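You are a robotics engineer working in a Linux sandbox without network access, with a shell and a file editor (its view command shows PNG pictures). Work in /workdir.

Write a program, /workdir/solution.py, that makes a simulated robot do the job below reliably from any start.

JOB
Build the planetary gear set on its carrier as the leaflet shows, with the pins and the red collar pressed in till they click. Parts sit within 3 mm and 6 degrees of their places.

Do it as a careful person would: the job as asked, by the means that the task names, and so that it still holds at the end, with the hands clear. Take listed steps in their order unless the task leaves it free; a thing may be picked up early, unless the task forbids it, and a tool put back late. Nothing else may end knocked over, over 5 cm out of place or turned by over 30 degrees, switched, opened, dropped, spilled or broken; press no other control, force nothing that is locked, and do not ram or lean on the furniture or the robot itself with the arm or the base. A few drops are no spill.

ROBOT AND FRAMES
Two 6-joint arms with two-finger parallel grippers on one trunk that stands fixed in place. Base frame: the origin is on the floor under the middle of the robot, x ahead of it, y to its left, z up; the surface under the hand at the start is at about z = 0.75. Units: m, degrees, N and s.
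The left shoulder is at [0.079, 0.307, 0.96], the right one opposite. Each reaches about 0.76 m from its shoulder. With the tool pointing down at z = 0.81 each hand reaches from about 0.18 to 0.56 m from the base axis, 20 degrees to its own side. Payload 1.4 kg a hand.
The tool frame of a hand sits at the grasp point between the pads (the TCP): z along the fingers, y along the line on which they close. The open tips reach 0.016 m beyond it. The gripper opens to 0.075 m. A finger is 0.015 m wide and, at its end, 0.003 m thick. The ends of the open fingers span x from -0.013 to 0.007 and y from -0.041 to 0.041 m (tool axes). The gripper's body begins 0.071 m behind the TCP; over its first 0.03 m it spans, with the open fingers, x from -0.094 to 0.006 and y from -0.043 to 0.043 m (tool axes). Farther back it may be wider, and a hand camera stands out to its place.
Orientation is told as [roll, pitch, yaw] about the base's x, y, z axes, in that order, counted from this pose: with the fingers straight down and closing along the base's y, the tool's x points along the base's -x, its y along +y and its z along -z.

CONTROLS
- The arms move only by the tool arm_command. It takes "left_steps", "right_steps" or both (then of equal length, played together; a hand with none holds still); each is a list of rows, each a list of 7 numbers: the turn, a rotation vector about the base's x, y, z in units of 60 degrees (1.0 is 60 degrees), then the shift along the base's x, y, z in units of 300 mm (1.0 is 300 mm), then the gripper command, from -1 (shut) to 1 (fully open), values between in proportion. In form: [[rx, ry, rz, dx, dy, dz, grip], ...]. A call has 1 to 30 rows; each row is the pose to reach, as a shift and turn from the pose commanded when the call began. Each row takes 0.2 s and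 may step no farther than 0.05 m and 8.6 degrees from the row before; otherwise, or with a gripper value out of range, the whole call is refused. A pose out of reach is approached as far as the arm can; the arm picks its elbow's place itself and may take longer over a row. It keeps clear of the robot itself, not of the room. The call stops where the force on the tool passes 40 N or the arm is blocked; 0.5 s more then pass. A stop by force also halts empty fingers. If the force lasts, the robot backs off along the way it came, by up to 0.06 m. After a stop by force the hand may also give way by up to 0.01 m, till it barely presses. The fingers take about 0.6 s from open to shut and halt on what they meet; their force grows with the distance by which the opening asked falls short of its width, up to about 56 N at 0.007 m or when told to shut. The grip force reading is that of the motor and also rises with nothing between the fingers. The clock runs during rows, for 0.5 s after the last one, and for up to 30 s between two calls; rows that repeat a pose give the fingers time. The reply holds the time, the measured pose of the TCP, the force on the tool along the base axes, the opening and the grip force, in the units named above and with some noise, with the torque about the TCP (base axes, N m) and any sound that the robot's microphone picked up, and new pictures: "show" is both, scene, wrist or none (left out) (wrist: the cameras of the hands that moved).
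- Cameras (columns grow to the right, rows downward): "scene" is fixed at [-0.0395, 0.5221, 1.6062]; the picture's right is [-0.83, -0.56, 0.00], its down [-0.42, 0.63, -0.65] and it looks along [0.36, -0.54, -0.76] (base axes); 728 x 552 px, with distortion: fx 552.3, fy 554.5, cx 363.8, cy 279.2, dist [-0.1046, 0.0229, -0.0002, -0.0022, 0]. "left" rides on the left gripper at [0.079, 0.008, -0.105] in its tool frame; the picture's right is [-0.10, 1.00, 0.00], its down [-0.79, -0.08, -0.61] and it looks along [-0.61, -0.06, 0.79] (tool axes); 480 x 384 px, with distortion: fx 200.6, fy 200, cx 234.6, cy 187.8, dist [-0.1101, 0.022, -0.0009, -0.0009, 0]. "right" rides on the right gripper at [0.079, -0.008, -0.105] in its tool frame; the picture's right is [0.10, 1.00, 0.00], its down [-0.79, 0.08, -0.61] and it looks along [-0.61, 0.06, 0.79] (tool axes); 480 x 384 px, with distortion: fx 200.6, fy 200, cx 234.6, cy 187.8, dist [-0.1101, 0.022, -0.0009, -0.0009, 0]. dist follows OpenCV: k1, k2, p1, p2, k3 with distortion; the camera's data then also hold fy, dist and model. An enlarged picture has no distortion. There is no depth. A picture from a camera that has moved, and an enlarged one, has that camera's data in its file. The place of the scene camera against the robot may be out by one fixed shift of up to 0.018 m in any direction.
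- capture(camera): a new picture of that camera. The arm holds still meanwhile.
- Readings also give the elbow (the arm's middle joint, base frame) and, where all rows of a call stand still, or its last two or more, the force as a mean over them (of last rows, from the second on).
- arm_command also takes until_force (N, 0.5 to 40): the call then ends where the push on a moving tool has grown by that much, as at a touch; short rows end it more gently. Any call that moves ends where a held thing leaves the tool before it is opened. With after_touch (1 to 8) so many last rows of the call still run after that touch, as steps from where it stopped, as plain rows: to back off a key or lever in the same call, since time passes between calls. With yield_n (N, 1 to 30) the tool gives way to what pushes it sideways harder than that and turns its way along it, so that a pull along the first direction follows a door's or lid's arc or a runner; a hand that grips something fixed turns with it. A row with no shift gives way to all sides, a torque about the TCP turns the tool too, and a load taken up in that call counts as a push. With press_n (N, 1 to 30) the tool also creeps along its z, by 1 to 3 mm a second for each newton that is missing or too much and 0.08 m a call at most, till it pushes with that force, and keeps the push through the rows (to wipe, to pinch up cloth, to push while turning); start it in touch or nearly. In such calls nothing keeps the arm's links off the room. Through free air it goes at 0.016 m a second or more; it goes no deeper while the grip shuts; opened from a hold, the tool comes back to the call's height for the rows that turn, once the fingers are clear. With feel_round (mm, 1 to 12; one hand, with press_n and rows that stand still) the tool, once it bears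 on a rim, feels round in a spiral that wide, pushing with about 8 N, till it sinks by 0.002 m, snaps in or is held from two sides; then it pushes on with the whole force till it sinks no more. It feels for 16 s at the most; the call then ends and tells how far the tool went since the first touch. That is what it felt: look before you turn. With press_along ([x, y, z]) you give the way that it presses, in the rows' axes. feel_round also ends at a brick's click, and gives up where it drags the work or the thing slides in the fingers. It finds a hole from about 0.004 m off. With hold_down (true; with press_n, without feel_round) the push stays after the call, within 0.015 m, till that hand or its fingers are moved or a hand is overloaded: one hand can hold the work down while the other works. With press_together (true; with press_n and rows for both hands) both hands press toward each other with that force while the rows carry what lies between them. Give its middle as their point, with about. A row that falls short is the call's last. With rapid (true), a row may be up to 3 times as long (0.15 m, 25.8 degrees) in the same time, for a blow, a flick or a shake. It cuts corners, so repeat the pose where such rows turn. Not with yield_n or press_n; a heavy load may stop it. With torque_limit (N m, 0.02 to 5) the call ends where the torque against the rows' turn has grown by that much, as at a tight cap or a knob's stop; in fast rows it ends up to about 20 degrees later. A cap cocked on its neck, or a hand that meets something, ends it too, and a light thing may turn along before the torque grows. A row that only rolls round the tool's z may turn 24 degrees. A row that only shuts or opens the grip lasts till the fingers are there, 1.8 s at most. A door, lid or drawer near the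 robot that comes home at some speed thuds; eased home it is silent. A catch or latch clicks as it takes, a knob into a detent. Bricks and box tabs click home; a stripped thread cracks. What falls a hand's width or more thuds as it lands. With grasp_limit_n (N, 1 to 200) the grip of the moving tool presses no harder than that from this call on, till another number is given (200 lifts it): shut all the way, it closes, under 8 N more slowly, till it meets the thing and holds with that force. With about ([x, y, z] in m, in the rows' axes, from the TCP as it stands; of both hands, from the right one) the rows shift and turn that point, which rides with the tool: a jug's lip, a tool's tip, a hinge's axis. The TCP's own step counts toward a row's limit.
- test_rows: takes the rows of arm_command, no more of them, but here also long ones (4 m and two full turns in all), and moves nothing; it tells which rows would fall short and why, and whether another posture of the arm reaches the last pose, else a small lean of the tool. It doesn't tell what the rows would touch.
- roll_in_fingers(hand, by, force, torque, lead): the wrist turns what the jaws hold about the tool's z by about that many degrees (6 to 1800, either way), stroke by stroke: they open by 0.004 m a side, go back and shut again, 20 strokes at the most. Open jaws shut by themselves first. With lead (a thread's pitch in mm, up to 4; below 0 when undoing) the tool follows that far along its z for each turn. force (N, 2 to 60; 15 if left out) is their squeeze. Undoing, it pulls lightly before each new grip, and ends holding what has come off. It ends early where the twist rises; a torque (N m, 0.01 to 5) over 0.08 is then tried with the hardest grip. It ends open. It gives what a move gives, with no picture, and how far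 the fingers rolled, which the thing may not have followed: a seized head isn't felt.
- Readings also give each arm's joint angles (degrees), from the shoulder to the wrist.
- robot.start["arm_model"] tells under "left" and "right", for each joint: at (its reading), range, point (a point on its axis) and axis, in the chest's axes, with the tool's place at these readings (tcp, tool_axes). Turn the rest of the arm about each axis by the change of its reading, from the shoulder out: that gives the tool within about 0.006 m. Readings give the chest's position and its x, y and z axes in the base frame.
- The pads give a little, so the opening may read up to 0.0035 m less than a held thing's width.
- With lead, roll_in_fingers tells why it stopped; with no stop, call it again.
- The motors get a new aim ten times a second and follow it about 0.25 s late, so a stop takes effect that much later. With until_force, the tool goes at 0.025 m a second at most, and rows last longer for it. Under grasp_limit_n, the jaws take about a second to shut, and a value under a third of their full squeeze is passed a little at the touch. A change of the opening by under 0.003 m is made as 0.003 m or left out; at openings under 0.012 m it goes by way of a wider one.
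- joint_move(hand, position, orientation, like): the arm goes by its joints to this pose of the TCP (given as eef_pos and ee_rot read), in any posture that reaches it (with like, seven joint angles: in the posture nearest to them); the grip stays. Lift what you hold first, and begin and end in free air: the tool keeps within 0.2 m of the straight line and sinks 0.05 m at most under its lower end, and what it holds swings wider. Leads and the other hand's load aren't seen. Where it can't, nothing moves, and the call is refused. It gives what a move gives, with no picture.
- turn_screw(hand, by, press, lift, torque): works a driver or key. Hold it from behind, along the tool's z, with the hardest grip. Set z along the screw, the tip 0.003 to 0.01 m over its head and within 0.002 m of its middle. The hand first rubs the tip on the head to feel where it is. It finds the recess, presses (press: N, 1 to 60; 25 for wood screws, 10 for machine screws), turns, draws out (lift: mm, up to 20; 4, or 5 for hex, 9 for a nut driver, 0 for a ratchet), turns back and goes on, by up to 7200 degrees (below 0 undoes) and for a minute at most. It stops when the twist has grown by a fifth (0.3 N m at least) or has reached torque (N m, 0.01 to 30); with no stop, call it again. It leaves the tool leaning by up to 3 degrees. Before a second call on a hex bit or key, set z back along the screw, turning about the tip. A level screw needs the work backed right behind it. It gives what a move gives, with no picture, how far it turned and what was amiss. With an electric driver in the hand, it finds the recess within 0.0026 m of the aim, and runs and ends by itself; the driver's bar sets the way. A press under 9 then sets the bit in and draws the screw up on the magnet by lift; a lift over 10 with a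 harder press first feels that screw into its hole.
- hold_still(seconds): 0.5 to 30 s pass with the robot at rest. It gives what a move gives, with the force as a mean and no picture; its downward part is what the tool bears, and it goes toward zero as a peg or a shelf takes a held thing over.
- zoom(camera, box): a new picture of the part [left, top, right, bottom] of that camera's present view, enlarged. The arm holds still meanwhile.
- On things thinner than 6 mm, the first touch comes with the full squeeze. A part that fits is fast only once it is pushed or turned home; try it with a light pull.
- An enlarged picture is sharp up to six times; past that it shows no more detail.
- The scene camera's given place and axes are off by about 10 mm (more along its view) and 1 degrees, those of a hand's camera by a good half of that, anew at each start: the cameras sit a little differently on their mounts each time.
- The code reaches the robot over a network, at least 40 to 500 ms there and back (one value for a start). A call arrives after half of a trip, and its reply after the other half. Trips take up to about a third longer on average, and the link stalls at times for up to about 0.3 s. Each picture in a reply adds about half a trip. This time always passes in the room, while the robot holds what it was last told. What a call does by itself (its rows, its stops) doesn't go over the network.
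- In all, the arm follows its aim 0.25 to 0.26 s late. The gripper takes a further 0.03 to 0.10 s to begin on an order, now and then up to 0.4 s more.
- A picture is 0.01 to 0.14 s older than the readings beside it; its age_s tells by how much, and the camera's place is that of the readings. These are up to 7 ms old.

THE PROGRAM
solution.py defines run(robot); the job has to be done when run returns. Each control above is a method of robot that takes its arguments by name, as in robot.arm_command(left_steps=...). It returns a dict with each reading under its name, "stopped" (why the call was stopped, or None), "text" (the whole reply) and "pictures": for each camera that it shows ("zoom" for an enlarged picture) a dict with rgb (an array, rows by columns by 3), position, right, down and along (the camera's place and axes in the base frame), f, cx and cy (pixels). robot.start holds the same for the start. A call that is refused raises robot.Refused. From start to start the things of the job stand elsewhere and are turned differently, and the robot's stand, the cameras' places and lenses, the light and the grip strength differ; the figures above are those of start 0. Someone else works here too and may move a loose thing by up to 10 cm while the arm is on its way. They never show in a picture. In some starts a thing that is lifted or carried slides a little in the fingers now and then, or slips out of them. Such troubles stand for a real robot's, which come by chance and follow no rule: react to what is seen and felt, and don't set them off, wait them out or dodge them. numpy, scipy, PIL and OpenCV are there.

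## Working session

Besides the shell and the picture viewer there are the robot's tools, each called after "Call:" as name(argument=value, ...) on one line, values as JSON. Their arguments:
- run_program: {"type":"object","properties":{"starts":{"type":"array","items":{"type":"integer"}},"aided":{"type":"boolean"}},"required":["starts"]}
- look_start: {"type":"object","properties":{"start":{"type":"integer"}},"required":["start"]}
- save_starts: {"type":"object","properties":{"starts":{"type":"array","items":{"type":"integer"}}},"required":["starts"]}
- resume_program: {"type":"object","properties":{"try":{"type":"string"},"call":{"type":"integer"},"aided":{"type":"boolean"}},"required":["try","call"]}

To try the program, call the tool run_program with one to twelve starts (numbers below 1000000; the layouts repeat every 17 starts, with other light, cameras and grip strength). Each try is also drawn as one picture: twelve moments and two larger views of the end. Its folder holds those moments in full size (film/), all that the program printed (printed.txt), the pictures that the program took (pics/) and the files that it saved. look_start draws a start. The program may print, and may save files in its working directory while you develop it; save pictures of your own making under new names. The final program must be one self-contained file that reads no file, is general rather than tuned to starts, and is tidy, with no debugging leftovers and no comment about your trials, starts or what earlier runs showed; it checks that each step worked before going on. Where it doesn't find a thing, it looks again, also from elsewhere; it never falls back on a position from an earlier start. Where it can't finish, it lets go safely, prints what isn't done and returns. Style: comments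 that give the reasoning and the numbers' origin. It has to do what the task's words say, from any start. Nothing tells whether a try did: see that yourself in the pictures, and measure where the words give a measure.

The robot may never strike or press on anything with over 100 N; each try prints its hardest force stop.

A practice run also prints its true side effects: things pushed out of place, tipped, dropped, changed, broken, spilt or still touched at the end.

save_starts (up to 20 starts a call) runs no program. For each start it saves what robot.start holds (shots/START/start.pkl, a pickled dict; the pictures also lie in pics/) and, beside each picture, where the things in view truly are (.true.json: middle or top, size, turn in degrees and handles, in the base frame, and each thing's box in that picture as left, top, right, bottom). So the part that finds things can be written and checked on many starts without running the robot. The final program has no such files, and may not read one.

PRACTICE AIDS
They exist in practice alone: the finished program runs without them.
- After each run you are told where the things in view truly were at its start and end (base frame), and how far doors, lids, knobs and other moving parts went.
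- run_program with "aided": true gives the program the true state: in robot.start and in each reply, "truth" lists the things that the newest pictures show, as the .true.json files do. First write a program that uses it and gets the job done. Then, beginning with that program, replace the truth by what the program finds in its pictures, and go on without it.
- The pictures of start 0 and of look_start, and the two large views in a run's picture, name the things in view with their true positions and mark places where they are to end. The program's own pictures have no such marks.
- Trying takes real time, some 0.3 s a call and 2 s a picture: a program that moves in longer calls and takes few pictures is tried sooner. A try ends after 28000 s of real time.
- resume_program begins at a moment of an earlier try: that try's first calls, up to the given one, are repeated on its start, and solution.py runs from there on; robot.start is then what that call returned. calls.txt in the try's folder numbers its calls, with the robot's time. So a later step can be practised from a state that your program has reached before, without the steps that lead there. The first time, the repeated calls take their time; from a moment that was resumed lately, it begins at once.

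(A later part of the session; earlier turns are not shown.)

View /workdir/v/a.png

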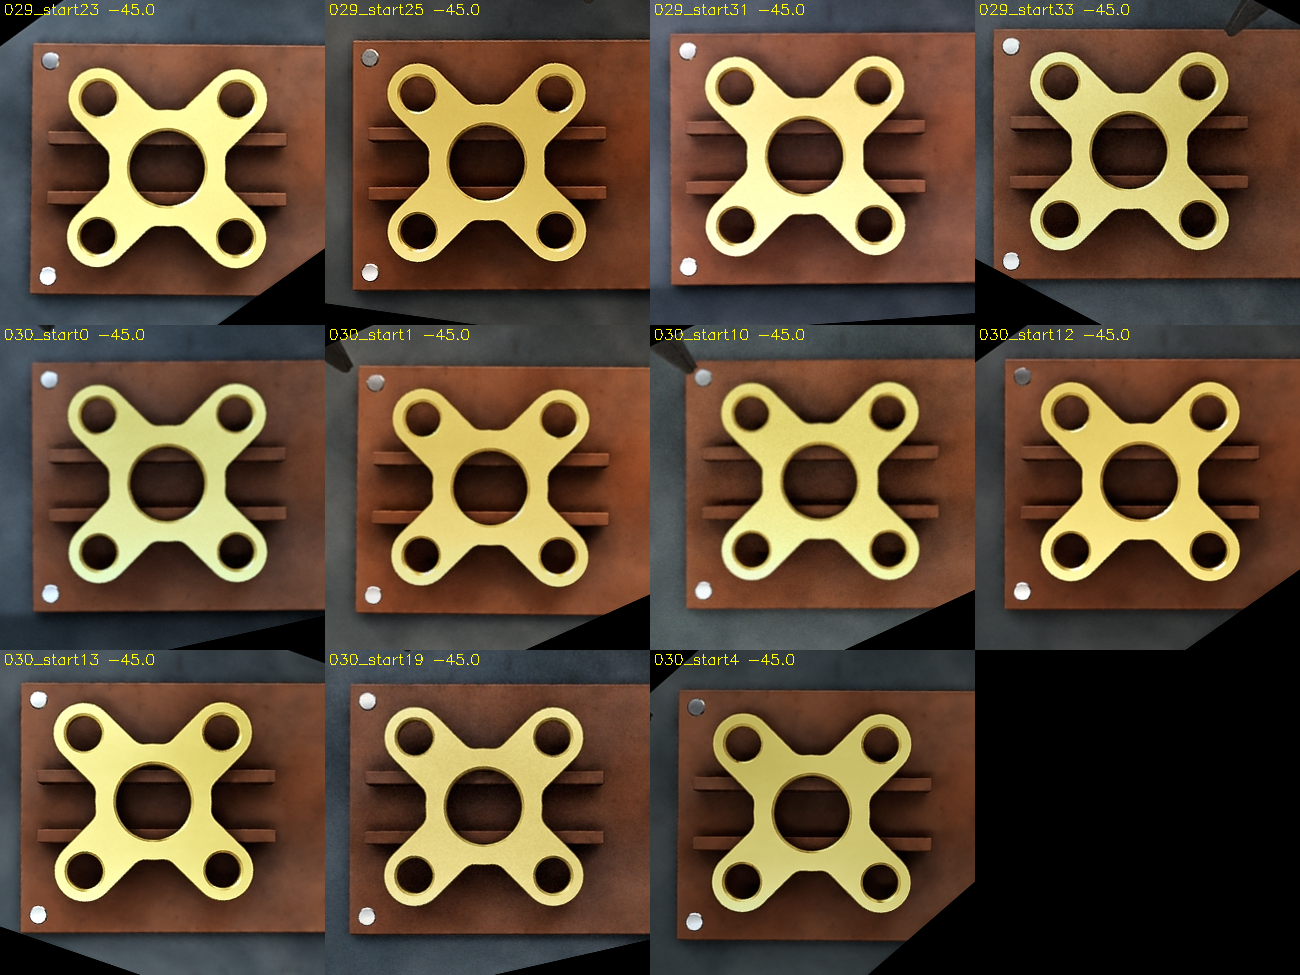

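```bash
cd /workdir && ls && wc -l src/*.py && cat src/m2_arm.py
```

```text
__pycache__
build.py
cal.pkl
d1.py
d2.py
d3.py
dbg.py
det.pkl
dev.py
e1.py
e2.py
ed.py
edge.py
fd.py
fits.pkl
kin.py
lg
lib.py
mm.py
mont.py
mv.py
o1.py
o10.py
o11.py
o12.py
o13.py
o14.py
o15.py
o16.py
o17.py
o18.py
o2.py
o20.py
o21.py
o22.py
o23.py
o24.py
o25.py
o26.py
o27.py
o3.py
o4.py
o5.py
o6.py
o7.py
o8.py
o9.py
obs.pkl
off.py
pics
plot.py
reach.py
runs
shots
skip
solution.py
src
src_bak1
src_bak2
src_bak3
src_bak4
st.py
start0
t1.py
t2.py
t3.py
t4.py
t5.py
t6.py
t7.py
t8.py
v
  114 src/m1_geometry.py
  249 src/m2_arm.py
  255 src/m3_vision.py
  196 src/m4_parts.py
  174 src/m5_bench.py
  117 src/m6_worker.py
  195 src/m7_survey.py
  268 src/m8_handling.py
  354 src/m9_job.py
 1922 total


# ---------------------------------------------------------------------- arms

OPEN = 75.0                                 # widest opening of the fingers
# Stiffness of the joints in N mm per radian, from how far they yield under a known push.
STIFFNESS = np.array([75e3, 75e3, 75e3, 9.5e3, 9.5e3, 9.5e3])
# Beyond the motors, and so unseen by the readings: play in the swivel, and sag of shoulder, elbow
# and wrist (rows) as upper arm, forearm and hand (columns) stick out level. Both were measured
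# by looking at things of known place from many postures.
PLAY = 0.15 * DEG
SAG = np.array([[0.75, 0.5, 0.25], [0, 0.55, 0.25], [0, 0, 0.6]]) * DEG


def read_pose(reply, side):
    roll, pitch, yaw = np.radians(reply[side + '_ee_rot'])
    return (shift(np.array(reply[side + '_eef_pos']) * 1000) @ spin(2, yaw) @ spin(1, pitch)
            @ spin(0, roll) @ spin(1, np.pi))


def frame(origin, axes):
    """Pose from an origin in metres and three axes, which come rounded."""
    T = shift(np.array(origin) * 1000)
    u, _, v = np.linalg.svd(np.transpose(axes))
    T[:3, :3] = u @ v
    return T


def picture_pose(picture):
    return frame(picture['position'], [picture[k] for k in ('right', 'down', 'along')])


class Chain:
    """Closed-form kinematics: a swivel, three joints that pitch, a side tilt and a roll."""
    AXES = (2, 1, 1, 1, 0, 2)

    def __init__(self, start, side):
        model = start['arm_model'][side]
        used = [i for i, axis in enumerate(model['axis']) if any(axis)]
        chest = np.array(start['chest position'])
        point = (np.array(model['point'])[used] + chest) * 1000
        axis = np.array(model['axis'])[used]
        self.first_pose = tool = frame(model['tcp'] + chest, model['tool_axes'])
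        wrist = point[5] + axis[5] * ((point[4] - point[5]) @ axis[5])
        self.base = np.r_[point[0, :2], point[1, 2]]
        self.crank = norm(point[1] - self.base)
        self.upper, self.fore, self.link = norm(np.diff([*point[1:4], wrist], axis=0))
        self.offset = -apply(inv(tool), wrist)
        q = self.solve(tool)
        sign = np.sign((self.jacobian(q)[3:].T * axis).sum(1))
        travel = np.radians(np.array(model['range']) - np.array(model['at'])[:, None])[used]
        self.low, self.high = np.sort(q[:, None] + sign[:, None] * travel).T

    def frames(self, q):
        steps = (self.base, self.crank * X, self.upper * Z, self.fore * Z, self.link * Z, 0 * Z)
        out = [np.eye(4)]
        for i, (step, axis) in enumerate(zip(steps, self.AXES)):
            out.append(out[-1] @ shift(step) @ spin(axis, q[..., i]))
        return out[1:] + [out[-1] @ shift(self.offset)]

    def pose(self, q):
        return self.frames(q)[-1]

    def jacobian(self, q):
        *joints, tool = self.frames(q)
        axis = np.array([T[:3, k] for T, k in zip(joints, self.AXES)])
        lever = place_of(tool) - place_of(np.array(joints))
        return np.vstack([np.cross(axis, lever).T, axis.T])

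    def solve(self, T):
        """Joint angles, elbow up; out of reach, those of the stretched arm."""
        wrist = place_of(T) - T[..., :3, :3] @ self.offset - self.base
        swivel = np.arctan2(wrist[..., 1], wrist[..., 0])
        M = spin(2, -swivel) @ T
        pitch = np.arctan2(M[..., 0, 2], M[..., 2, 2]) % (2 * np.pi)
        out = norm(wrist[..., :2]) - self.crank - self.link * np.sin(pitch)
        up = wrist[..., 2] - self.link * np.cos(pitch)
        a, b = self.upper, self.fore
        elbow = np.arccos(np.clip((out ** 2 + up ** 2 - a * a - b * b) / (2 * a * b), -1, 1))
        shoulder = np.arctan2(out, up) - np.arctan2(b * np.sin(elbow), a + b * np.cos(elbow))
        return np.stack([swivel, shoulder, elbow, pitch - shoulder - elbow,
                         -np.arcsin(np.clip(M[..., 1, 2], -1, 1)),
                         np.arctan2(M[..., 1, 0], M[..., 1, 1])], -1)


def joint_errors(q, errors):
    out = np.zeros_like(q) + errors[:6]
    # Counted from a posture in the middle of the work, so that the offsets stay small.
    level = np.sin(np.cumsum(q[..., 1:4], -1)) - [0.4, 0.9, 0.3]
    out[..., 1:4] += level @ SAG.T * (1 + errors[15:])
    return out


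class Hand:
    """One arm with its gripper and camera.

    The readings come from the motors and miss the true pose by an offset in each joint and a
    shift of the whole arm; the camera sits a little off its nominal mount. These errors are
    measured on the carrier and the fingertips, and all poses that a Hand takes or gives are
    corrected by them.
    """

    def __init__(self, robot, side):
        self.robot, self.side = robot, side
        self.chain = Chain(robot.start, side)
        self.lens = robot.start['pictures'][side]
        self.nominal_mount = inv(self.chain.first_pose) @ picture_pose(self.lens)
        self.errors = np.zeros(18)          # 6 joints, 3 shift, 6 camera mount, 3 extra sag
        self.opening = OPEN                 # as commanded
        self.q = self.chain.solve(self.chain.first_pose)
        self.aim = self.q.copy()            # joint angles of the commanded pose
        self.clicked = False                # whether a part has been heard to snap in
        self.take_reading(robot.start)
        self.held, self.in_hand = None, np.eye(4)   # a part, and its pose in tool axes
        self.held_gap = 0.0
        self.lead = np.zeros(6)             # what the command adds to make up for friction and sag

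    def note_pose(self, T):
        q = self.chain.solve(T)
        q[0] = np.clip(self.q[0], q[0] - PLAY, q[0] + PLAY)
        self.q = q

    def take_reading(self, reply):
        self.note_pose(read_pose(reply, self.side))
        self.gap = reply[self.side + '_finger_gap'] * 1000
        self.force = np.array(reply[self.side + '_ft_force'])
        self.stopped = reply['stopped'] or 'out of reach' in reply['text']
        self.clicked |= any(sound in str(reply.get('heard')) for sound in ('snap', 'click'))

    def tool(self, q=None, errors=None):
        q = self.q if q is None else q
        errors = self.errors if errors is None else errors
        return shift(errors[6:9]) @ self.chain.pose(q + joint_errors(q, errors))

    def mount(self, errors=None):
        return moved(self.nominal_mount, (self.errors if errors is None else errors)[9:15])

    def camera(self, q=None, errors=None):
        return self.tool(q, errors) @ self.mount(errors)

    def joints(self, T):
        true = self.chain.solve(shift(-self.errors[6:9]) @ T)
        return true - joint_errors(true - joint_errors(true, self.errors), self.errors)

    def leeway(self, T):
        """Angle left to the nearest joint limit. An arm that is stretched, or whose wrist is
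        over its own base, follows badly; both count as limits."""
        q = self.joints(T)
        room = np.minimum(q - self.chain.low, self.chain.high - q).min(-1)
        wrist = norm((place_of(self.chain.frames(q)[4]) - self.chain.base)[..., :2])
        return np.minimum(np.minimum(room, q[..., 2] - 16 * DEG), (wrist - 130) / 200)

    @property
    def load(self):
        return self.held.shape.weight if self.held else 0.0

    def command_for(self, q, push=0.0):
        """Joint angles to command so that the soft arm comes to rest at q, bears its load and
        pushes down with this force (N). Just commanding a lower pose would also shove sideways,
        so each joint is bent by what it yields."""
        force = (self.load - push) * Z
        lever = self.chain.pose(q)[:3, :3] @ place_of(self.in_hand)
        q = q + self.chain.jacobian(q).T @ np.r_[force, np.cross(lever, force)] / STIFFNESS
        q = self.chain.solve(moved(self.chain.pose(q), self.lead))
        return np.clip(q, self.chain.low + 0.5 * DEG, self.chain.high - 0.5 * DEG)

    def rows(self, aims):
        """These joint angles as the robot takes them: shifts and turns from the present command."""
        origin, grip = self.chain.pose(self.aim), float(min(2 * self.opening / OPEN - 1, 1))
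        steps = np.array([change(origin, T) for T in self.chain.pose(np.array(aims))])
        rows = np.c_[steps[:, 3:] / (60 * DEG), steps[:, :3] / 300, np.full(len(steps), grip)]
        return {self.side + '_steps': rows.tolist()}

    def send(self, aims, **options):
        self.take_reading(self.robot.arm_command(**self.rows(aims), **options))
        self.aim = aims[-1]
        if self.stopped:                    # the robot then commands the pose it has got to
            self.aim, self.lead = self.q.copy(), np.zeros(6)
        if self.held and self.gap < self.held_gap - 5:
            part = self.held
            part.pose = self.tool() @ self.in_hand
            self.held, self.in_hand = None, np.eye(4)
            raise Missing('the %s slipped out of the fingers' % part.shape.name, part)

    def play(self, aims):
        """Commands these joint angles, one to a row, with rows filled in wherever a step would
        pass the robot's limit of 50 mm or 8.6 degrees."""
        todo = [self.aim]
        for aim in aims:
            poses = self.chain.pose(np.linspace(todo[-1], aim, 5))
            step = np.max([norm(change(A, B).reshape(2, 3)) for A, B in zip(poses, poses[1:])], 0)
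            count = int(max(4 * step / [44, 7.6 * DEG])) + 1
            todo += list(np.linspace(todo[-1], aim, count + 1)[1:])
        for first in range(1, len(todo), 30):
            self.send(todo[first:first + 30])
            if self.stopped:
                return

    def follow(self, path, pace=1.0):
        """Runs along a path of joint angles, easing in and out so that the soft arm doesn't swing.
        At pace 1 a row averages 22 mm or 4 degrees."""
        path = np.array([self.aim] + [self.command_for(q) for q in path])
        poses = self.chain.pose(path)
        steps = np.array([norm(change(A, B).reshape(2, 3)) for A, B in zip(poses, poses[1:])])
        length = np.r_[0, np.cumsum((steps / [22, 4 * DEG]).max(1) + 1e-9)]
        count = int(length[-1] / pace) + 2
        eased = (1 - np.cos(np.pi * np.arange(1, count + 1) / count)) / 2 * length[-1]
        aims = np.transpose([np.interp(eased, length, column) for column in path.T])
        self.play([*aims, aims[-1], aims[-1]])  # two more rows let the arm come to rest

    def go(self, goal, pace=0.5):
        """Moves the tool along a straight line."""
        start = self.tool()
        step = change(start, goal)
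        count = int(max(norm(step[:3]) / 10, norm(step[3:]) / (5 * DEG))) + 1
        self.follow([self.joints(moved(start, step * (k + 1) / count)) for k in range(count)], pace)

    def correct(self, goal):
        """Adds part of the present miss to the lead; all of it would overshoot, because friction
        lets go in jerks. The robot itself leaves turns under half a degree undone."""
        miss = change(self.tool() @ self.in_hand, goal @ self.in_hand)
        miss[3:] *= norm(miss[3:]) > 0.6 * DEG
        limit = np.r_[[30] * 3, [10 * DEG] * 3]
        self.lead = np.clip(self.lead + 0.65 * miss, -limit, limit)

    def push(self, goal, force):
        self.play(np.linspace(self.aim, self.command_for(self.joints(goal), force), 5)[1:])

    def feel_in(self, force):
        """Has the robot feel round on a rim, and then push down till nothing sinks any more."""
        self.send([self.aim] * 3, press_n=force, feel_round=4, press_along=[0, 0, -1])
        dbg.log('FEEL', [v for k, v in dbg.P.last.items() if 'first touch' in k])  #D

    def grip(self, opening):
        self.opening = opening
        self.play([self.aim] * 2)

    def look(self, point, radius):
        """An enlarged picture that takes in this radius round a point."""
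        lens = self.lens
        seen = apply(inv(self.camera()), np.asarray(point, float))
        # Past six times, a box 64 pixels high, enlarging shows no more.
        half = np.array([1.25, 1]) * np.clip(lens['f'] * radius / max(seen[2], 1), 32, 190)
        size = np.array(lens['rgb'].shape[1::-1])
        middle = np.clip(project(lens, seen), half, size - half)
        box = [int(round(v)) for v in (*(middle - half), *(middle + half))]
        picture = self.robot.zoom(camera=self.side, box=box)['pictures']['zoom']
        self.note_pose(picture_pose(picture) @ inv(self.nominal_mount))
        return View(picture, self, point)
```

```bash
cd /workdir && cat src/m8_handling.py
```

```text
# ------------------------------------------------------------------ handling

PADS = 10 * Z                               # where a pad bears: 6 mm from its end and its edges
HOVER = 36.0                                # from this far above, the camera sees a part in full


class Grasp(namedtuple('Grasp', 'in_hand width skew')):
    """A part's pose in the shut fingers, the width between them, and the angle by which they turn
    it as they shut."""

    def pose(self, part):
        return upright(part.middle, self.skew) @ shift(-part.middle) @ part.pose @ inv(self.in_hand)

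    @property
    def opening(self):
        return np.rint(self.width + 16 + 20 * abs(self.skew))


def grasps(part):
    """All ways to take a part, as one Grasp of arrays; how much less sure each is than the best;
    and a number that they share if they differ only by the part's symmetry."""
    shape = part.shape
    width, short, depth = shape.hold
    if not part.lies:
        # A pad rests on two teeth of a gear, or between two arms of the star plate.
        count = shape.teeth[0] if shape.teeth else 4 if shape is STAR else 24
        sides = [-52, 52] if shape is RING else [0]     # the ring is taken by its wall
        yaw, lean, side = grid((np.arange(count) + 0.5) * 2 * np.pi / count,
                               np.r_[-35:0:10, 0:66:5] * DEG, sides)
        tips = side[:, None] * Y + depth * Z - short * X
        frame = np.eye(4) if part.stands else inv(part.pose) @ part.flipped()
        width, skew, risk, group = np.full_like(yaw, width), 0 * yaw, 0 * yaw, lean + side
    else:
        # Leaning far, across its near end, so that the far end can be stood on; else across its
        # middle. Where there is no room for that: across any end, askew, or from end to end.
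        yaw, lean, skew, along = grid(np.arange(4) * np.pi / 2, np.r_[-35:0:9, 1:65:3] * DEG,
                                      np.array([0, -20, 20, -40, 40]) * DEG, [-1, 0, 1])
        across = abs(np.cos(yaw)) > 0.5
        keep = np.where(across, skew * along == 0, (skew == 0) & (along == 0))
        yaw, lean, skew, along, across = (v[keep] for v in (yaw, lean, skew, along, across))
        tips = along[:, None] * (shape.height / 2 - 5) * X - (shape.radius + 1) * Z
        frame = inv(part.pose) @ upright(part.middle, np.arctan2(*part.pose[1::-1, 2]))
        width, group = np.where(across, width, shape.height), lean + 9 * yaw + 99 * along
        risk = 12 * abs(skew) + 4 * across * abs(along + (lean > 30 * DEG))
    pads = tips + 6 * (abs(np.sin(lean)) + np.cos(lean))[:, None] * Z
    tools = frame @ spin(2, yaw) @ shift(pads) @ spin(1, np.pi - lean) @ shift(-PADS)
    # Beyond 55 degrees the camera comes down to the bench; that is only for the farthest parts.
    return Grasp(inv(tools), width, skew), risk + 4 * (lean / DEG - 55).clip(0), group


def attitudes(shape, in_hand):
    """The poses, over the origin, in which a part so held can be put on the bench. A pin may lie
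    or stand; any other part is put as nearly upright as the hand can lean."""
    x, y, z = in_hand[:3, 2]
    leans = wrap(np.arctan2(-x, -z) + np.arange(4) * np.pi / 2)
    leans = leans[abs(leans) < 65 * DEG] if shape is PIN else leans[:1].clip(-55 * DEG, 55 * DEG)
    for lean in [20 * DEG] if abs(y) > 0.7 else leans:
        pose = tool_pose(np.zeros(3), 0.0, lean) @ in_hand
        if abs(pose[2, 2]) > 0.94:
            pose = twist(np.r_[0, 0, 0, np.cross(pose[:3, 2], np.sign(pose[2, 2]) * Z)]) @ pose
        part = Part(shape, pose)
        yield shift(-np.r_[part.middle[:2], np.vstack(part.rims())[:, 2].min()]) @ pose


class Handler(Worker):
    """A hand that takes parts and puts them down."""

    def strain(self, poses, opening, crowding, extra=0.0):
        """How awkward it is to work at each tool pose; infinite where it is out of reach."""
        leeway = np.minimum(self.leeway(poses), self.leeway(shift(HOVER * Z) @ poses))
        # At a lean of 20 degrees the camera looks on well and a push hardly bends the wrist.
        lean, cant = np.arcsin(-poses[:, 2, 0]), np.arcsin(poses[:, 2, 1])
        cost = ((lean - 20 * DEG) / (25 * DEG)) ** 2 + (cant / (10 * DEG)) ** 2 + extra
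        cost += (self.joints(poses)[:, 5] / 2) ** 2 + 10 * DEG / np.maximum(leeway, 1e-3)
        cost += 20 * behind_plate(place_of(poses) - 15 * X,
                                  place_of(poses @ self.mount()) + HOVER * Z)
        cost[leeway < 2.5 * DEG] = np.inf
        order = np.argsort(cost)
        cost[order[300:]] = np.inf
        best = order[np.isfinite(cost[order])]
        if len(best):
            hull = hand_hull(opening, self.mount())
            points = apply(poses[best], hull)
            cost[best] += 2 * (8 - off_plate(points).min(1)).clip(0)
            points[:, hull[:, 2] < -30, 2] -= 6     # only the fingers may touch the bench
            cost[best] += crowding(points)
        return cost

    def best_goal(self, in_hand, width, goals_for, crowding):
        """goals_for(hand, in_hand) gives the poses open to a part so held, and what they cost."""
        goals, extra = goals_for(self, in_hand)
        if not len(goals):
            return np.inf, np.eye(4)
        cost = self.strain(goals @ inv(in_hand), width + 8, crowding, extra)
        return cost.min(), goals[cost.argmin()]

    def plan(self, part, goals_for, crowding):
        """The cost of the easiest grasp that also gets the part to a goal, and that grasp."""
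        ways, cost, group = grasps(part)
        tools = ways.pose(part)
        cost += 10 * (tools[:, :3, 1] @ self.bench.rails(part)) ** 2
        for failed in part.failures:
            cost += 6 * np.exp(-norm(norm(tools[:, :3, :3] - failed[:3, :3])) / 0.6
                               - norm((place_of(tools) - place_of(failed))[:, :2]) / 30)
        for barred in part.barred:
            cost[norm(norm(tools[:, :3, :3] - barred[:3, :3])) < 0.06] = np.inf
        for opening in np.unique(ways.opening):
            same = ways.opening == opening
            cost[same] = self.strain(tools[same], opening - 2, crowding, cost[same])
        best, done = (np.inf, None), set()
        for k in np.argsort(cost):
            if cost[k] < best[0] and group[k] not in done:
                done.add(group[k])
                grasp = Grasp(*(values[k] for values in ways))
                total = cost[k] + self.best_goal(grasp.in_hand, grasp.width, goals_for, crowding)[0]
                if total < best[0]:
                    best = total, grasp
        return best

    def sink(self, goal, heights):
        """Comes down through these heights above a pose, making up for the miss at each. Only a
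        steady descent keeps the joints' friction steady. It stops where something holds it back
        with some 4 N. Gives the height reached."""
        for k, height in enumerate(heights):
            stage = shift(height * Z) @ goal
            self.go(stage)
            lag = self.tool()[2, 3] - stage[2, 3]
            dbg.log('   sink', height, dbg.d6(stage, self.tool()), self.force, self.gap)  #D
            if self.stopped or (lag > 2 and self.force[2] + self.load > 3) or (k and lag > 8):
                break
            self.correct(stage)
        return height + lag

    def rise(self, height):
        self.go(shift(height * Z) @ self.tool())

    def spot(self, view, part, reach, beliefs):
        """Looks for a loose part within reach of its last pose, and notes where it is now. A later,
        looser belief has to explain the picture clearly better than the first."""
        turns = np.array([0, -12, -6, 6, 12] if part.lies or part.shape is STAR else [0]) * DEG
        poses = upright(part.middle, turns) @ shift(-part.middle) @ part.pose
        fits = [locate(self.bench, view, part, poses, reach, belief) for belief in beliefs]
        merits = [fit.share - 0.08 * k if fit else 0 for k, fit in enumerate(fits)]
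        fit = fits[np.argmax(merits)]
        dbg.show('spot', view, fit or dbg.LAST)  #D
        dbg.log('spot', part.shape.name, np.array(merits) * 10, fit and dbg.d6(part.pose, fit.pose), part.middle, dbg.truth(part.middle))  #D
        if fit:
            part.pose = fit.pose
        return fit

    def study(self, part):
        """Takes a close look at a part: from above, or aslant to see a pin's end. If three looks
        don't tell its ends apart, it counts as it is; it is looked at again once it stands."""
        shape, sides = part.shape, [Z]
        if shape is PIN:
            sides = unit(Z + np.outer([1, -1], part.pose[:3, 2])) if part.lies else ASLANT
        view = self.inspect(part.middle, shape.size + 18, 150 + shape.size, part.doubts, sides)
        part.doubts += 1
        if not view:
            raise Trouble('the %s cannot be seen from near' % shape.name)
        fit = self.spot(view, part, 14, [resting_belief(shape, 8), belief_of(15, 12)])
        if not fit or (shape is PIN and fit.share < 0.5):   # any straight edge is half a pin
            raise Missing('the %s is not where it was' % shape.name, part)
        end = socket_end(view, part.pose) if shape is PIN else 1
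        if end < 0:
            part.pose = part.flipped()
        if end or part.doubts > 2:
            part.studied_by, part.doubts = self.side, 0

    def home_in(self, part):
        """Looks at a part from between the fingers; False if it should show but doesn't. This view
        may be flat, so it says little about the distance, and that stays as it was."""
        eye = place_of(self.camera())
        if behind_plate(part.middle - part.shape.size / 2 * X, eye):
            return True
        view = self.look(part.middle, part.shape.size + 14)
        points = apply(part.pose, part.shape.seen_from(eye, part.pose)[:, :3])
        return (self.bench.hidden(view, points, [part]).mean() > 0.6
                or bool(self.spot(view, part, 9, [belief_of([1.5, 1.5, 1], [1, 1, 5])])))

    def measure(self, view, swings=(0,), needed=0.0):
        """Finds the held part in a picture, and notes how it sits in the fingers. It may have swung
        between the pads by about one of these angles (degrees)."""
        part, pads = self.held, view.tool @ shift(PADS)
        # The smaller a part, the less its apparent size tells about its distance.
        facing = upright(np.zeros(3), yaw_of(view.tool))
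        belief = belief_of([part.shape.radius / 20, 1.5, 1.5], [3, 3, 8], facing)
        poses = pads @ spin(1, np.array(swings) * DEG) @ shift(-PADS) @ self.in_hand
        fits = [locate(self.bench, view, part, [pose], 8, belief) for pose in poses]
        fits = [fit for fit in fits if fit and fit.support > needed]
        fit = max(fits, key=lambda fit: fit.agree.sum(), default=None)
        dbg.log('held', len(swings), fit and fit.support, fit and dbg.d6(view.tool @ self.in_hand, fit.pose), self.gap, dbg.truth(place_of(poses[0])))  #D
        if fit:
            self.in_hand = inv(view.tool) @ fit.pose
        part.pose = view.tool @ self.in_hand
        return fit

    def pick(self, part, grasp):
        dbg.log('PICK', self.side, part.shape.name, dbg.tp(grasp.pose(part)), grasp.skew)  #D
        part.studied_by = None
        part.failures.append(grasp.pose(part))          # until it has worked
        self.travel(shift(HOVER * Z) @ grasp.pose(part))
        for heights in ([HOVER, 27, 20, 15, 12], [9, 6, 4, 2, 0]):
            if not self.home_in(part) and heights[0] == HOVER:
                raise Missing('the %s is no longer there' % part.shape.name, part)
            goal = grasp.pose(part)
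            height = self.sink(goal, heights)
            if height > heights[-1] + 6:
                raise Trouble('the fingers could not get down to the %s' % part.shape.name)
        if height > 1.5:
            self.sink(goal, [0, -1])
        self.grip(0)
        dbg.log('gripped', self.gap, dbg.d6(goal, self.tool()))  #D
        # The pads give, so the gap reads up to 3.5 mm less than the width.
        if abs(self.gap - grasp.width) > 4.5:
            self.grip(grasp.opening)
            raise Trouble('the fingers missed the %s' % part.shape.name)
        miss = inv(self.tool()) @ goal
        miss[1, 3] = 0                                  # the pads have centred the part
        self.held, self.held_gap, self.in_hand = part, self.gap, miss @ grasp.in_hand
        self.rise(HOVER)
        dbg.log('lifted', self.gap, self.force, self.in_hand[:3, 3])  #D
        if self.force[2] + self.load < -7 and self.tool()[2, 3] < goal[2, 3] + HOVER / 2:
            self.held, self.in_hand = None, np.eye(4)
            self.go(goal)
            self.grip(grasp.opening)
            raise Trouble('the fingers took hold of something fixed')

    def carry(self, goals_for, crowding, height):
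        """Brings the held part to this height above the easiest of the goals, and gives that goal.
        Where the part is then seen to have swung in the fingers, the goal is chosen anew."""
        part = self.held
        for _ in range(3):
            before = self.in_hand
            cost, goal = self.best_goal(before, self.gap, goals_for, crowding)
            dbg.log('CARRY', cost, dbg.tp(goal @ inv(before)))  #D
            if cost == np.inf:
                raise Trouble('the %s cannot be put down as it is held' % part.shape.name)
            self.travel(shift(height * Z) @ goal @ inv(before))
            view = self.look(Part(part.shape, self.tool() @ before).middle, part.shape.size + 16)
            fit = self.measure(view) or self.measure(view, np.arange(-90, 91, 7.5), 0.7)
            dbg.show('carry', view, fit or dbg.LAST)  #D
            if tilt_of(inv(before) @ self.in_hand) < 7 * DEG:
                return goal
        raise Trouble('the %s does not keep still in the fingers' % part.shape.name)

    def let_go(self, room):
        """Takes the strain off the arm, opens by this much and draws the hand up."""
        part = self.held
        part.pose = self.tool() @ self.in_hand
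        self.held, self.in_hand, self.lead = None, np.eye(4), np.zeros(6)
        self.go(self.tool())
        self.grip(self.gap + room)
        self.rise(HOVER)

    def set_down(self, goals_for, crowding):
        part = self.held
        pose = self.carry(goals_for, crowding, 30)
        heights = np.r_[26, 19, 13, 8, 4, 2:-11:-2]
        height = self.sink(pose @ inv(self.in_hand), heights)
        dbg.log('touched', height)  #D
        if height > 8:
            self.bench.clutter[norm(self.bench.spots - on_bench(place_of(pose))[:3, 3]) < 30] = LOW
            raise Trouble('something is in the way of the %s' % part.shape.name)
        self.let_go(24)
        part.pose, part.moves, part.failures, part.barred = pose, part.moves + 1, [], []
```

```bash
cd /workdir && cat src/m9_job.py
```

```text
# ----------------------------------------------------------------------- job

# The leaflet's steps. For each kind of part: its places on the carrier, and three heights of its
# lower face above the disc: in its seat, where it first meets its guide, and from where it slides
# home by itself (None for the parts that are pressed in).
Step = namedtuple('Step', 'shape places seat entry slides')
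CENTRE = np.zeros((1, 3))
STEPS = [Step(PIN, HOLES, -8, 0, None), Step(BEARING, CENTRE, 0, 35, 16),
         Step(SUN, CENTRE, 4, 35, 23), Step(PINION, HOLES, 0, 28, 16),
         Step(RING, CENTRE, 0, 20, 15), Step(STAR, CENTRE, 21, 28, 25),
         Step(COLLAR, CENTRE, 26, 35, None)]
OFFSETS = (0, 75, -40, 35)                  # each sweep of the bench looks from other places


class Job:
    def __init__(self, robot):
        self.bench = Bench()
        self.hands = [Handler(robot, side, self.bench) for side in ('left', 'right')]
        self.setbacks = (Trouble, robot.Refused)
        self.carrier = None
        self.phase = 0.0                    # the centre gear's turn, at a full circle to a tooth
        self.missed = []                    # places at which a part was looked for in vain
        self.sweeps = 0

    def seated(self, shape):
        return [part for part in self.bench.of_kind(shape) if part.seat is not None]

    def use(self, hand):
        """Gets the other hand out of this one's way."""
        for other in self.hands:
            if other is not hand:
                other.park()
        return hand

    def open_seats(self, step):
        taken = [place_of(part.seat) for part in self.seated(step.shape)]
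        return [shift(place + step.seat * Z) for place in step.places
                if all(norm((place - other)[:2]) > 10 for other in taken)]

    def on_carrier(self, step):
        """Goals in all the seats that are open to a part; a gear's teeth have to mesh."""
        shape = step.shape
        count = shape.teeth[0] if shape.teeth else 4 if shape is STAR else 24
        yaws = np.arange(count) * 2 * np.pi / count
        if shape in (PINION, RING):
            # On each line of centres a tooth faces a gap, and all tooth counts divide by four.
            yaws = yaws + (np.pi * (shape is PINION) - self.phase) / count
        goals = np.vstack([seat @ spin(2, yaws) for seat in self.open_seats(step)])
        # Fingers that lean backward are for parts close to the robot; here they have no room.
        return lambda hand, in_hand: (self.carrier.pose @ goals, 60 * (in_hand[0, 2] > 0.02))

    def on_bench(self, part):
        """Goals on bare mat near the carrier, where a part can be taken anew."""
        bench = self.bench
        spots = bench.spots[::10, ::10].reshape(-1, 3)
        taken = bench.relief([part], 0)(bench.spots) < -1
        room = ndimage.distance_transform_edt(~taken)[bench.cells(spots)] * bench.CELL
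        cost = norm(spots - place_of(self.carrier.pose)) / 80
        cost += (part.shape.radius + 45 - room).clip(0) / 5
        best = np.argsort(cost)[:60]
        which, yaw = grid(best, np.arange(24) * 15 * DEG)

        def goals_for(hand, in_hand):
            ways = list(attitudes(part.shape, in_hand))
            goals = np.reshape([upright(spots[which], yaw) @ way for way in ways], (-1, 4, 4))
            # Upright is best. A lying part is stood up most easily with its top toward the arm.
            away = (goals[:, :3, 2] * unit(place_of(goals) - hand.chain.base)).sum(1)
            up = goals[:, 2, 2]
            return goals, np.tile(cost[which], len(ways)) + 20 * (1 - up) + 4 * away * (up < 0.5)
        return goals_for

    def choose(self, parts, goals_of):
        """The cost, grasp, hand and part by which a goal is most easily reached. A hand that has
        already looked at a part is given the edge."""
        options = []
        for part in parts:
            goals_for, crowding = goals_of(part), self.bench.crowding(part)
            for hand in self.hands:
                cost, grasp = hand.plan(part, goals_for, crowding)
                options.append((cost - 2 * (part.studied_by == hand.side), grasp, hand, part))
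        dbg.log('options', np.array([o[0] for o in options]))  #D
        return min(options, key=lambda option: option[0], default=(np.inf, None, None, None))

    def sight(self, hand):
        """Takes a picture of the carrier and the held part. Gives the view and the carrier's pose
        as this hand sees it now, which takes out the play in its joints."""
        carrier = self.carrier
        view = hand.look(place_of(carrier.pose) + 15 * Z, 78)
        held = None  #D
        if hand.held:
            hand.measure(view)
            held = dbg.LAST  #D
        outline = self.bench.outline(view, CARRIER, [carrier])
        fit = refine(view, outline, carrier.pose, belief_of([2, 2, 1], [0.3, 0.3, 1]),
                     reaches=(9, 6, 4, 3, 2, 2))
        dbg.show('sight', view, fit, held)  #D
        dbg.log('carrier', fit.support, len(fit.edges), dbg.d6(carrier.pose, fit.pose))  #D
        return view, fit.pose if fit.support > 0.4 else carrier.pose

    def height_seen(self, hand, seat):
        """How high the held part is above its seat; infinite if it is beside it."""
        miss = change(self.sight(hand)[1] @ seat, hand.held.pose)
        dbg.log('miss', miss[:3], miss[3:] / DEG, dbg.truth(hand.held.middle))  #D
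        return miss[2] if norm(miss[:2]) < 7 else np.inf

    def press_in(self, hand, step, seat, goal):
        """Presses till the part clicks, which takes 10 to 20 N; beyond 25 N a part slides in the
        fingers. Gives the height above the seat at which it ends."""
        hand.clicked = False
        hand.sink(goal, step.entry - step.seat + np.arange(1, -10, -2))
        dbg.log('reached', change(goal, hand.tool())[2], 'entry', step.entry - step.seat)  #D
        for force in (8, 12, 16, 20, 23, 26):
            hand.push(goal, force)
            dbg.log('push', force, dbg.d6(goal, hand.tool()), hand.force, hand.clicked)  #D
            # 12 N take a part nearly home, unless it stands on the rim; more would not help then.
            on_rim = force >= 12 and change(goal, hand.tool())[2] > 1.5
            if hand.clicked or on_rim or hand.stopped:
                break
        hand.push(goal, 2)
        self.height_seen(hand, seat)  #D
        return 0 if hand.clicked else np.inf

    def slide_on(self, hand, step, seat, goal):
        """Lowers the part as far as the fingers have room, feeling round where it catches.
        Gives the height above the seat at which it ends."""
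        entry, slides = step.entry - step.seat, step.slides - step.seat
        above = self.bench.relief([hand.held], 0)
        overlap = -above(apply(goal, hand_hull(hand.gap + 6, hand.mount()))).min()
        lowest = np.clip(overlap, -2, slides - 4)
        height = hand.sink(goal, np.linspace(entry + 1, lowest, int((entry - lowest) / 3) + 2))
        dbg.log('reached', height, 'entry', entry, 'lowest', lowest)  #D
        height = self.height_seen(hand, seat)
        for _ in range(3):
            if height < max(lowest, 0) + 3:
                break
            hand.feel_in(5)
            before, height = height, self.height_seen(hand, seat)
            if height > before - 2:
                break
        return height

    def insert(self, hand, step):
        part, entry = hand.held, step.entry - step.seat
        # The joints let go in jerks, so a try may miss by chance. What the camera judges worst is
        # the held part's distance, so later tries vary that.
        for offset in (0, 0, -1.5, 1.5, 0):
            seat = inv(self.carrier.pose) @ hand.carry(
                self.on_carrier(step), self.bench.crowding(part), entry + 21)
            dbg.log('INSERT', part.shape.name, seat[:3, 3])  #D
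            aside = shift(offset * heading(yaw_of(hand.tool())))
            for heights in ([18, 15, 12], [9, 7, 5], [3]):
                goal = aside @ self.sight(hand)[1] @ seat @ inv(hand.in_hand)
                hand.sink(goal, entry + np.array(heights))
            height = (self.slide_on if step.slides else self.press_in)(hand, step, seat, goal)
            if height < (step.slides or step.entry) - step.seat:
                hand.let_go(8)
                part.pose = self.carrier.pose @ seat
                # Let go above its seat, it has to be seen there; else it only must not be seen
                # to have come up again.
                if not step.slides or not self.look_into(hand, step, part, [seat]):
                    if height > 2:
                        raise Missing('the %s is not in its seat' % part.shape.name, part)
                    part.seat = seat
                if part.seat is None:
                    raise Trouble('the %s is stuck above its seat' % part.shape.name)
                return
            hand.go(shift((entry + 15) * Z) @ goal)
        raise Trouble('the %s does not go in' % part.shape.name)

    def look_into(self, hand, step, part, seats, needed=0.0):
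        """Looks, from up to three sides, for a part in or above one of these seats, and notes where
        it is. Tells whether it was found, with at least the support needed."""
        belief, found = belief_of([0.6, 0.6, 3], [2, 2, 8]), False
        for choice in range(3):
            hand.face(place_of(self.carrier.pose), 200, choice, ASLANT)
            view, carrier = self.sight(hand)
            fits = []
            for seat in seats:
                for height in np.arange(0, step.entry - step.seat + 2, 2.5):
                    fit = examine(self.bench, view, part.shape, carrier @ shift(height * Z) @ seat,
                                  belief, [part])
                    if fit and fit.support > needed:
                        fit.seat = seat if change(carrier @ seat, fit.pose)[2] < 3 else None
                        fits.append(fit)
            dbg.log('SEATED', unit(view.eye - place_of(carrier))[2], np.array([[f.share * 10, change(carrier @ seats[0], f.pose)[2]] for f in fits[:6]]), dbg.truth(place_of(carrier @ seats[0]) + part.shape.height / 2 * Z))  #D
            if fits:
                fit = max(fits, key=lambda fit: fit.share - 0.1 * (fit.seat is None))
                dbg.show('seat', view, fit)  #D
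                found, part.seat = True, fit.seat
                part.pose = self.carrier.pose @ (inv(carrier) @ fit.pose if fit.seat is None
                                                 else fit.seat)
            if part.seat is not None:
                break
        return found

    def read_phase(self, hand):
        """Looks from above at how the meshed gears stand."""
        if hand.face(place_of(self.carrier.pose), 200):
            view, carrier = self.sight(hand)
            total = 0
            for part in self.seated(SUN) + self.seated(PINION):
                clarity, pose = self.bench.teeth(view, part.shape, carrier @ part.seat, [part])
                turn = part.shape.teeth[0] * yaw_of(inv(carrier) @ pose)
                total += clarity ** 2 * np.exp(1j * (turn if part.shape is SUN else np.pi - turn))
                dbg.log('phase', clarity, wrap(turn if part.shape is SUN else np.pi - turn) / DEG)  #D
            self.phase = np.angle(total)

    def advance(self, step):
        """Takes the next move toward getting one more part of this step in its place: straight
        there if that is easy enough, else to a spot from which it will be."""
        loose = [part for part in self.bench.of_kind(step.shape) if part.seat is None]
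        if not loose:
            return self.hunt(step)
        loose = [part for part in loose if part.studied_by or part.doubts] or loose
        cost, grasp, hand, part = self.choose(
            [part for part in loose if part.stands], lambda part: self.on_carrier(step))
        direct = part is not None and cost < 45 + 25 * part.moves
        if not direct:
            cost, grasp, hand, part = self.choose(loose, self.on_bench)
        if cost == np.inf:
            raise Missing('no hand reaches the %s' % step.shape.name, part)
        self.use(hand)
        if part.studied_by != hand.side:
            return hand.study(part)
        hand.grip(grasp.opening)
        if not hand.reaches(grasp.pose(part)):
            dbg.log('barred', hand.side, cost, dbg.tp(grasp.pose(part)), grasp.skew)  #D
            return part.barred.append(grasp.pose(part))
        hand.pick(part, grasp)
        if not direct:
            return hand.set_down(self.on_bench(part), self.bench.crowding(part))
        self.insert(hand, step)
        if step.shape in (SUN, PINION):
            self.read_phase(hand)

    def hunt(self, step, place=None):
        """Looks for a missing part: round its last place, all over the bench, and in its seats."""
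        bench, shape = self.bench, step.shape
        known = len(bench.of_kind(shape))

        def found(views, least):
            for poses_at in (resting_poses, standing_poses, poses_on_disc):
                discover(bench, shape, views, poses_at, least, self.missed)
                if len(bench.of_kind(shape)) > known:
                    dbg.log('FOUND', shape.name, bench.parts[-1].middle, dbg.truth(bench.parts[-1].middle))  #D
                    return True

        views = []
        if place is not None:
            offsets = [0 * X, 0 * X, *110 * heading(np.arange(5) * 0.4 * np.pi)]
            for k, offset in enumerate(offsets):
                spot = place_of(on_bench(place + offset, height=10))
                hand = self.use(min(self.hands, key=lambda hand: norm(hand.chain.base - spot)))
                view = hand.inspect(spot, 130, 290, k == 1)
                if view: dbg.show('hunt', view)  #D
                if view:
                    views.append(view)
                    if found([view], 0.72):
                        return
        self.sweeps += 1
        offset = OFFSETS[self.sweeps % len(OFFSETS)]
        views += [view for hand in self.hands for view in sweep(self.use(hand), offset)]
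        if found(views, 0.72):
            return
        part = Part(shape, np.eye(4))
        if self.look_into(self.use(self.hands[0]), step, part, self.open_seats(step), 0.6):
            bench.parts.append(part)
        elif not found(views, 0):
            raise Trouble('a %s cannot be found' % shape.name)

    def back_off(self):
        for hand in self.hands:
            if hand.tool()[2, 3] < TABLE + 110:
                hand.lead = np.zeros(6)
                hand.rise(25)

    def clear_hands(self):
        """After a setback: backs off, and puts down whatever is still held."""
        self.back_off()
        for hand in self.hands:
            if hand.held:
                hand.set_down(self.on_bench(hand.held), self.bench.crowding(hand.held))

    def prepare(self):
        for offset in OFFSETS:
            try:
                self.carrier = survey(self.hands, self.bench, offset)
                return
            except self.setbacks as setback:
                dbg.log('TROUBLE', setback.args[0])  #D
                reason = setback
                self.back_off()
        raise reason

    def work_through(self, step):
        """Does one step of the leaflet. Every move begins with a look, so after a setback it simply
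        goes on from what is then seen."""
        count, setbacks, upset, lost = len(step.places), 0, False, None
        for _ in range(60 + 30 * count):    # a part takes two to six moves when all goes well
            try:
                if upset:
                    self.clear_hands()
                    upset = False
                elif lost:
                    part, lost = lost, None
                    self.hunt(step, part.middle)
                elif len(self.seated(step.shape)) < count:
                    self.advance(step)
                else:
                    return
            except self.setbacks as setback:
                dbg.log('TROUBLE', setback.args[0])  #D
                setbacks, upset = setbacks + 1, True
                if isinstance(setback, Missing):
                    lost = setback.args[1]
                    self.bench.parts.remove(lost)
                    self.missed.append(lost.middle)
                if setbacks > 5 + 3 * count:
                    raise
        raise Trouble('the %s cannot be brought to its seat' % step.shape.name)

    def finish(self):
        """Gets both hands empty and clear, and tells what is left undone."""
        for hand in self.hands:
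            with suppress(*self.setbacks):
                if hand.held:
                    self.clear_hands()
            with suppress(*self.setbacks):
                if hand.held:               # lowers it where it is till it bears on something
                    hand.sink(hand.tool(), np.arange(-4, -200, -4))
                    hand.let_go(16)
            with suppress(*self.setbacks):
                hand.park()
        left = ['%s (%d)' % (step.shape.name, len(self.open_seats(step)))
                for step in STEPS if self.open_seats(step)]
        print('Not in place: ' + ', '.join(left) if left else 'The gear set is built.')


def run(robot):
    robot = dbg.Proxy(robot)  #D
    job = Job(robot)
    dbg.begin(robot, job)  #D
    try:
        job.prepare()
        dbg.surveyed()  #D
        for step in STEPS:
            if dbg.skip(step.shape.name): continue  #D
            job.work_through(step)
    except job.setbacks as setback:
        print('Stopped:', setback.args[0])
    except Exception: dbg.log(dbg.traceback.format_exc()); print('CRASH')  #D
    job.finish()
```

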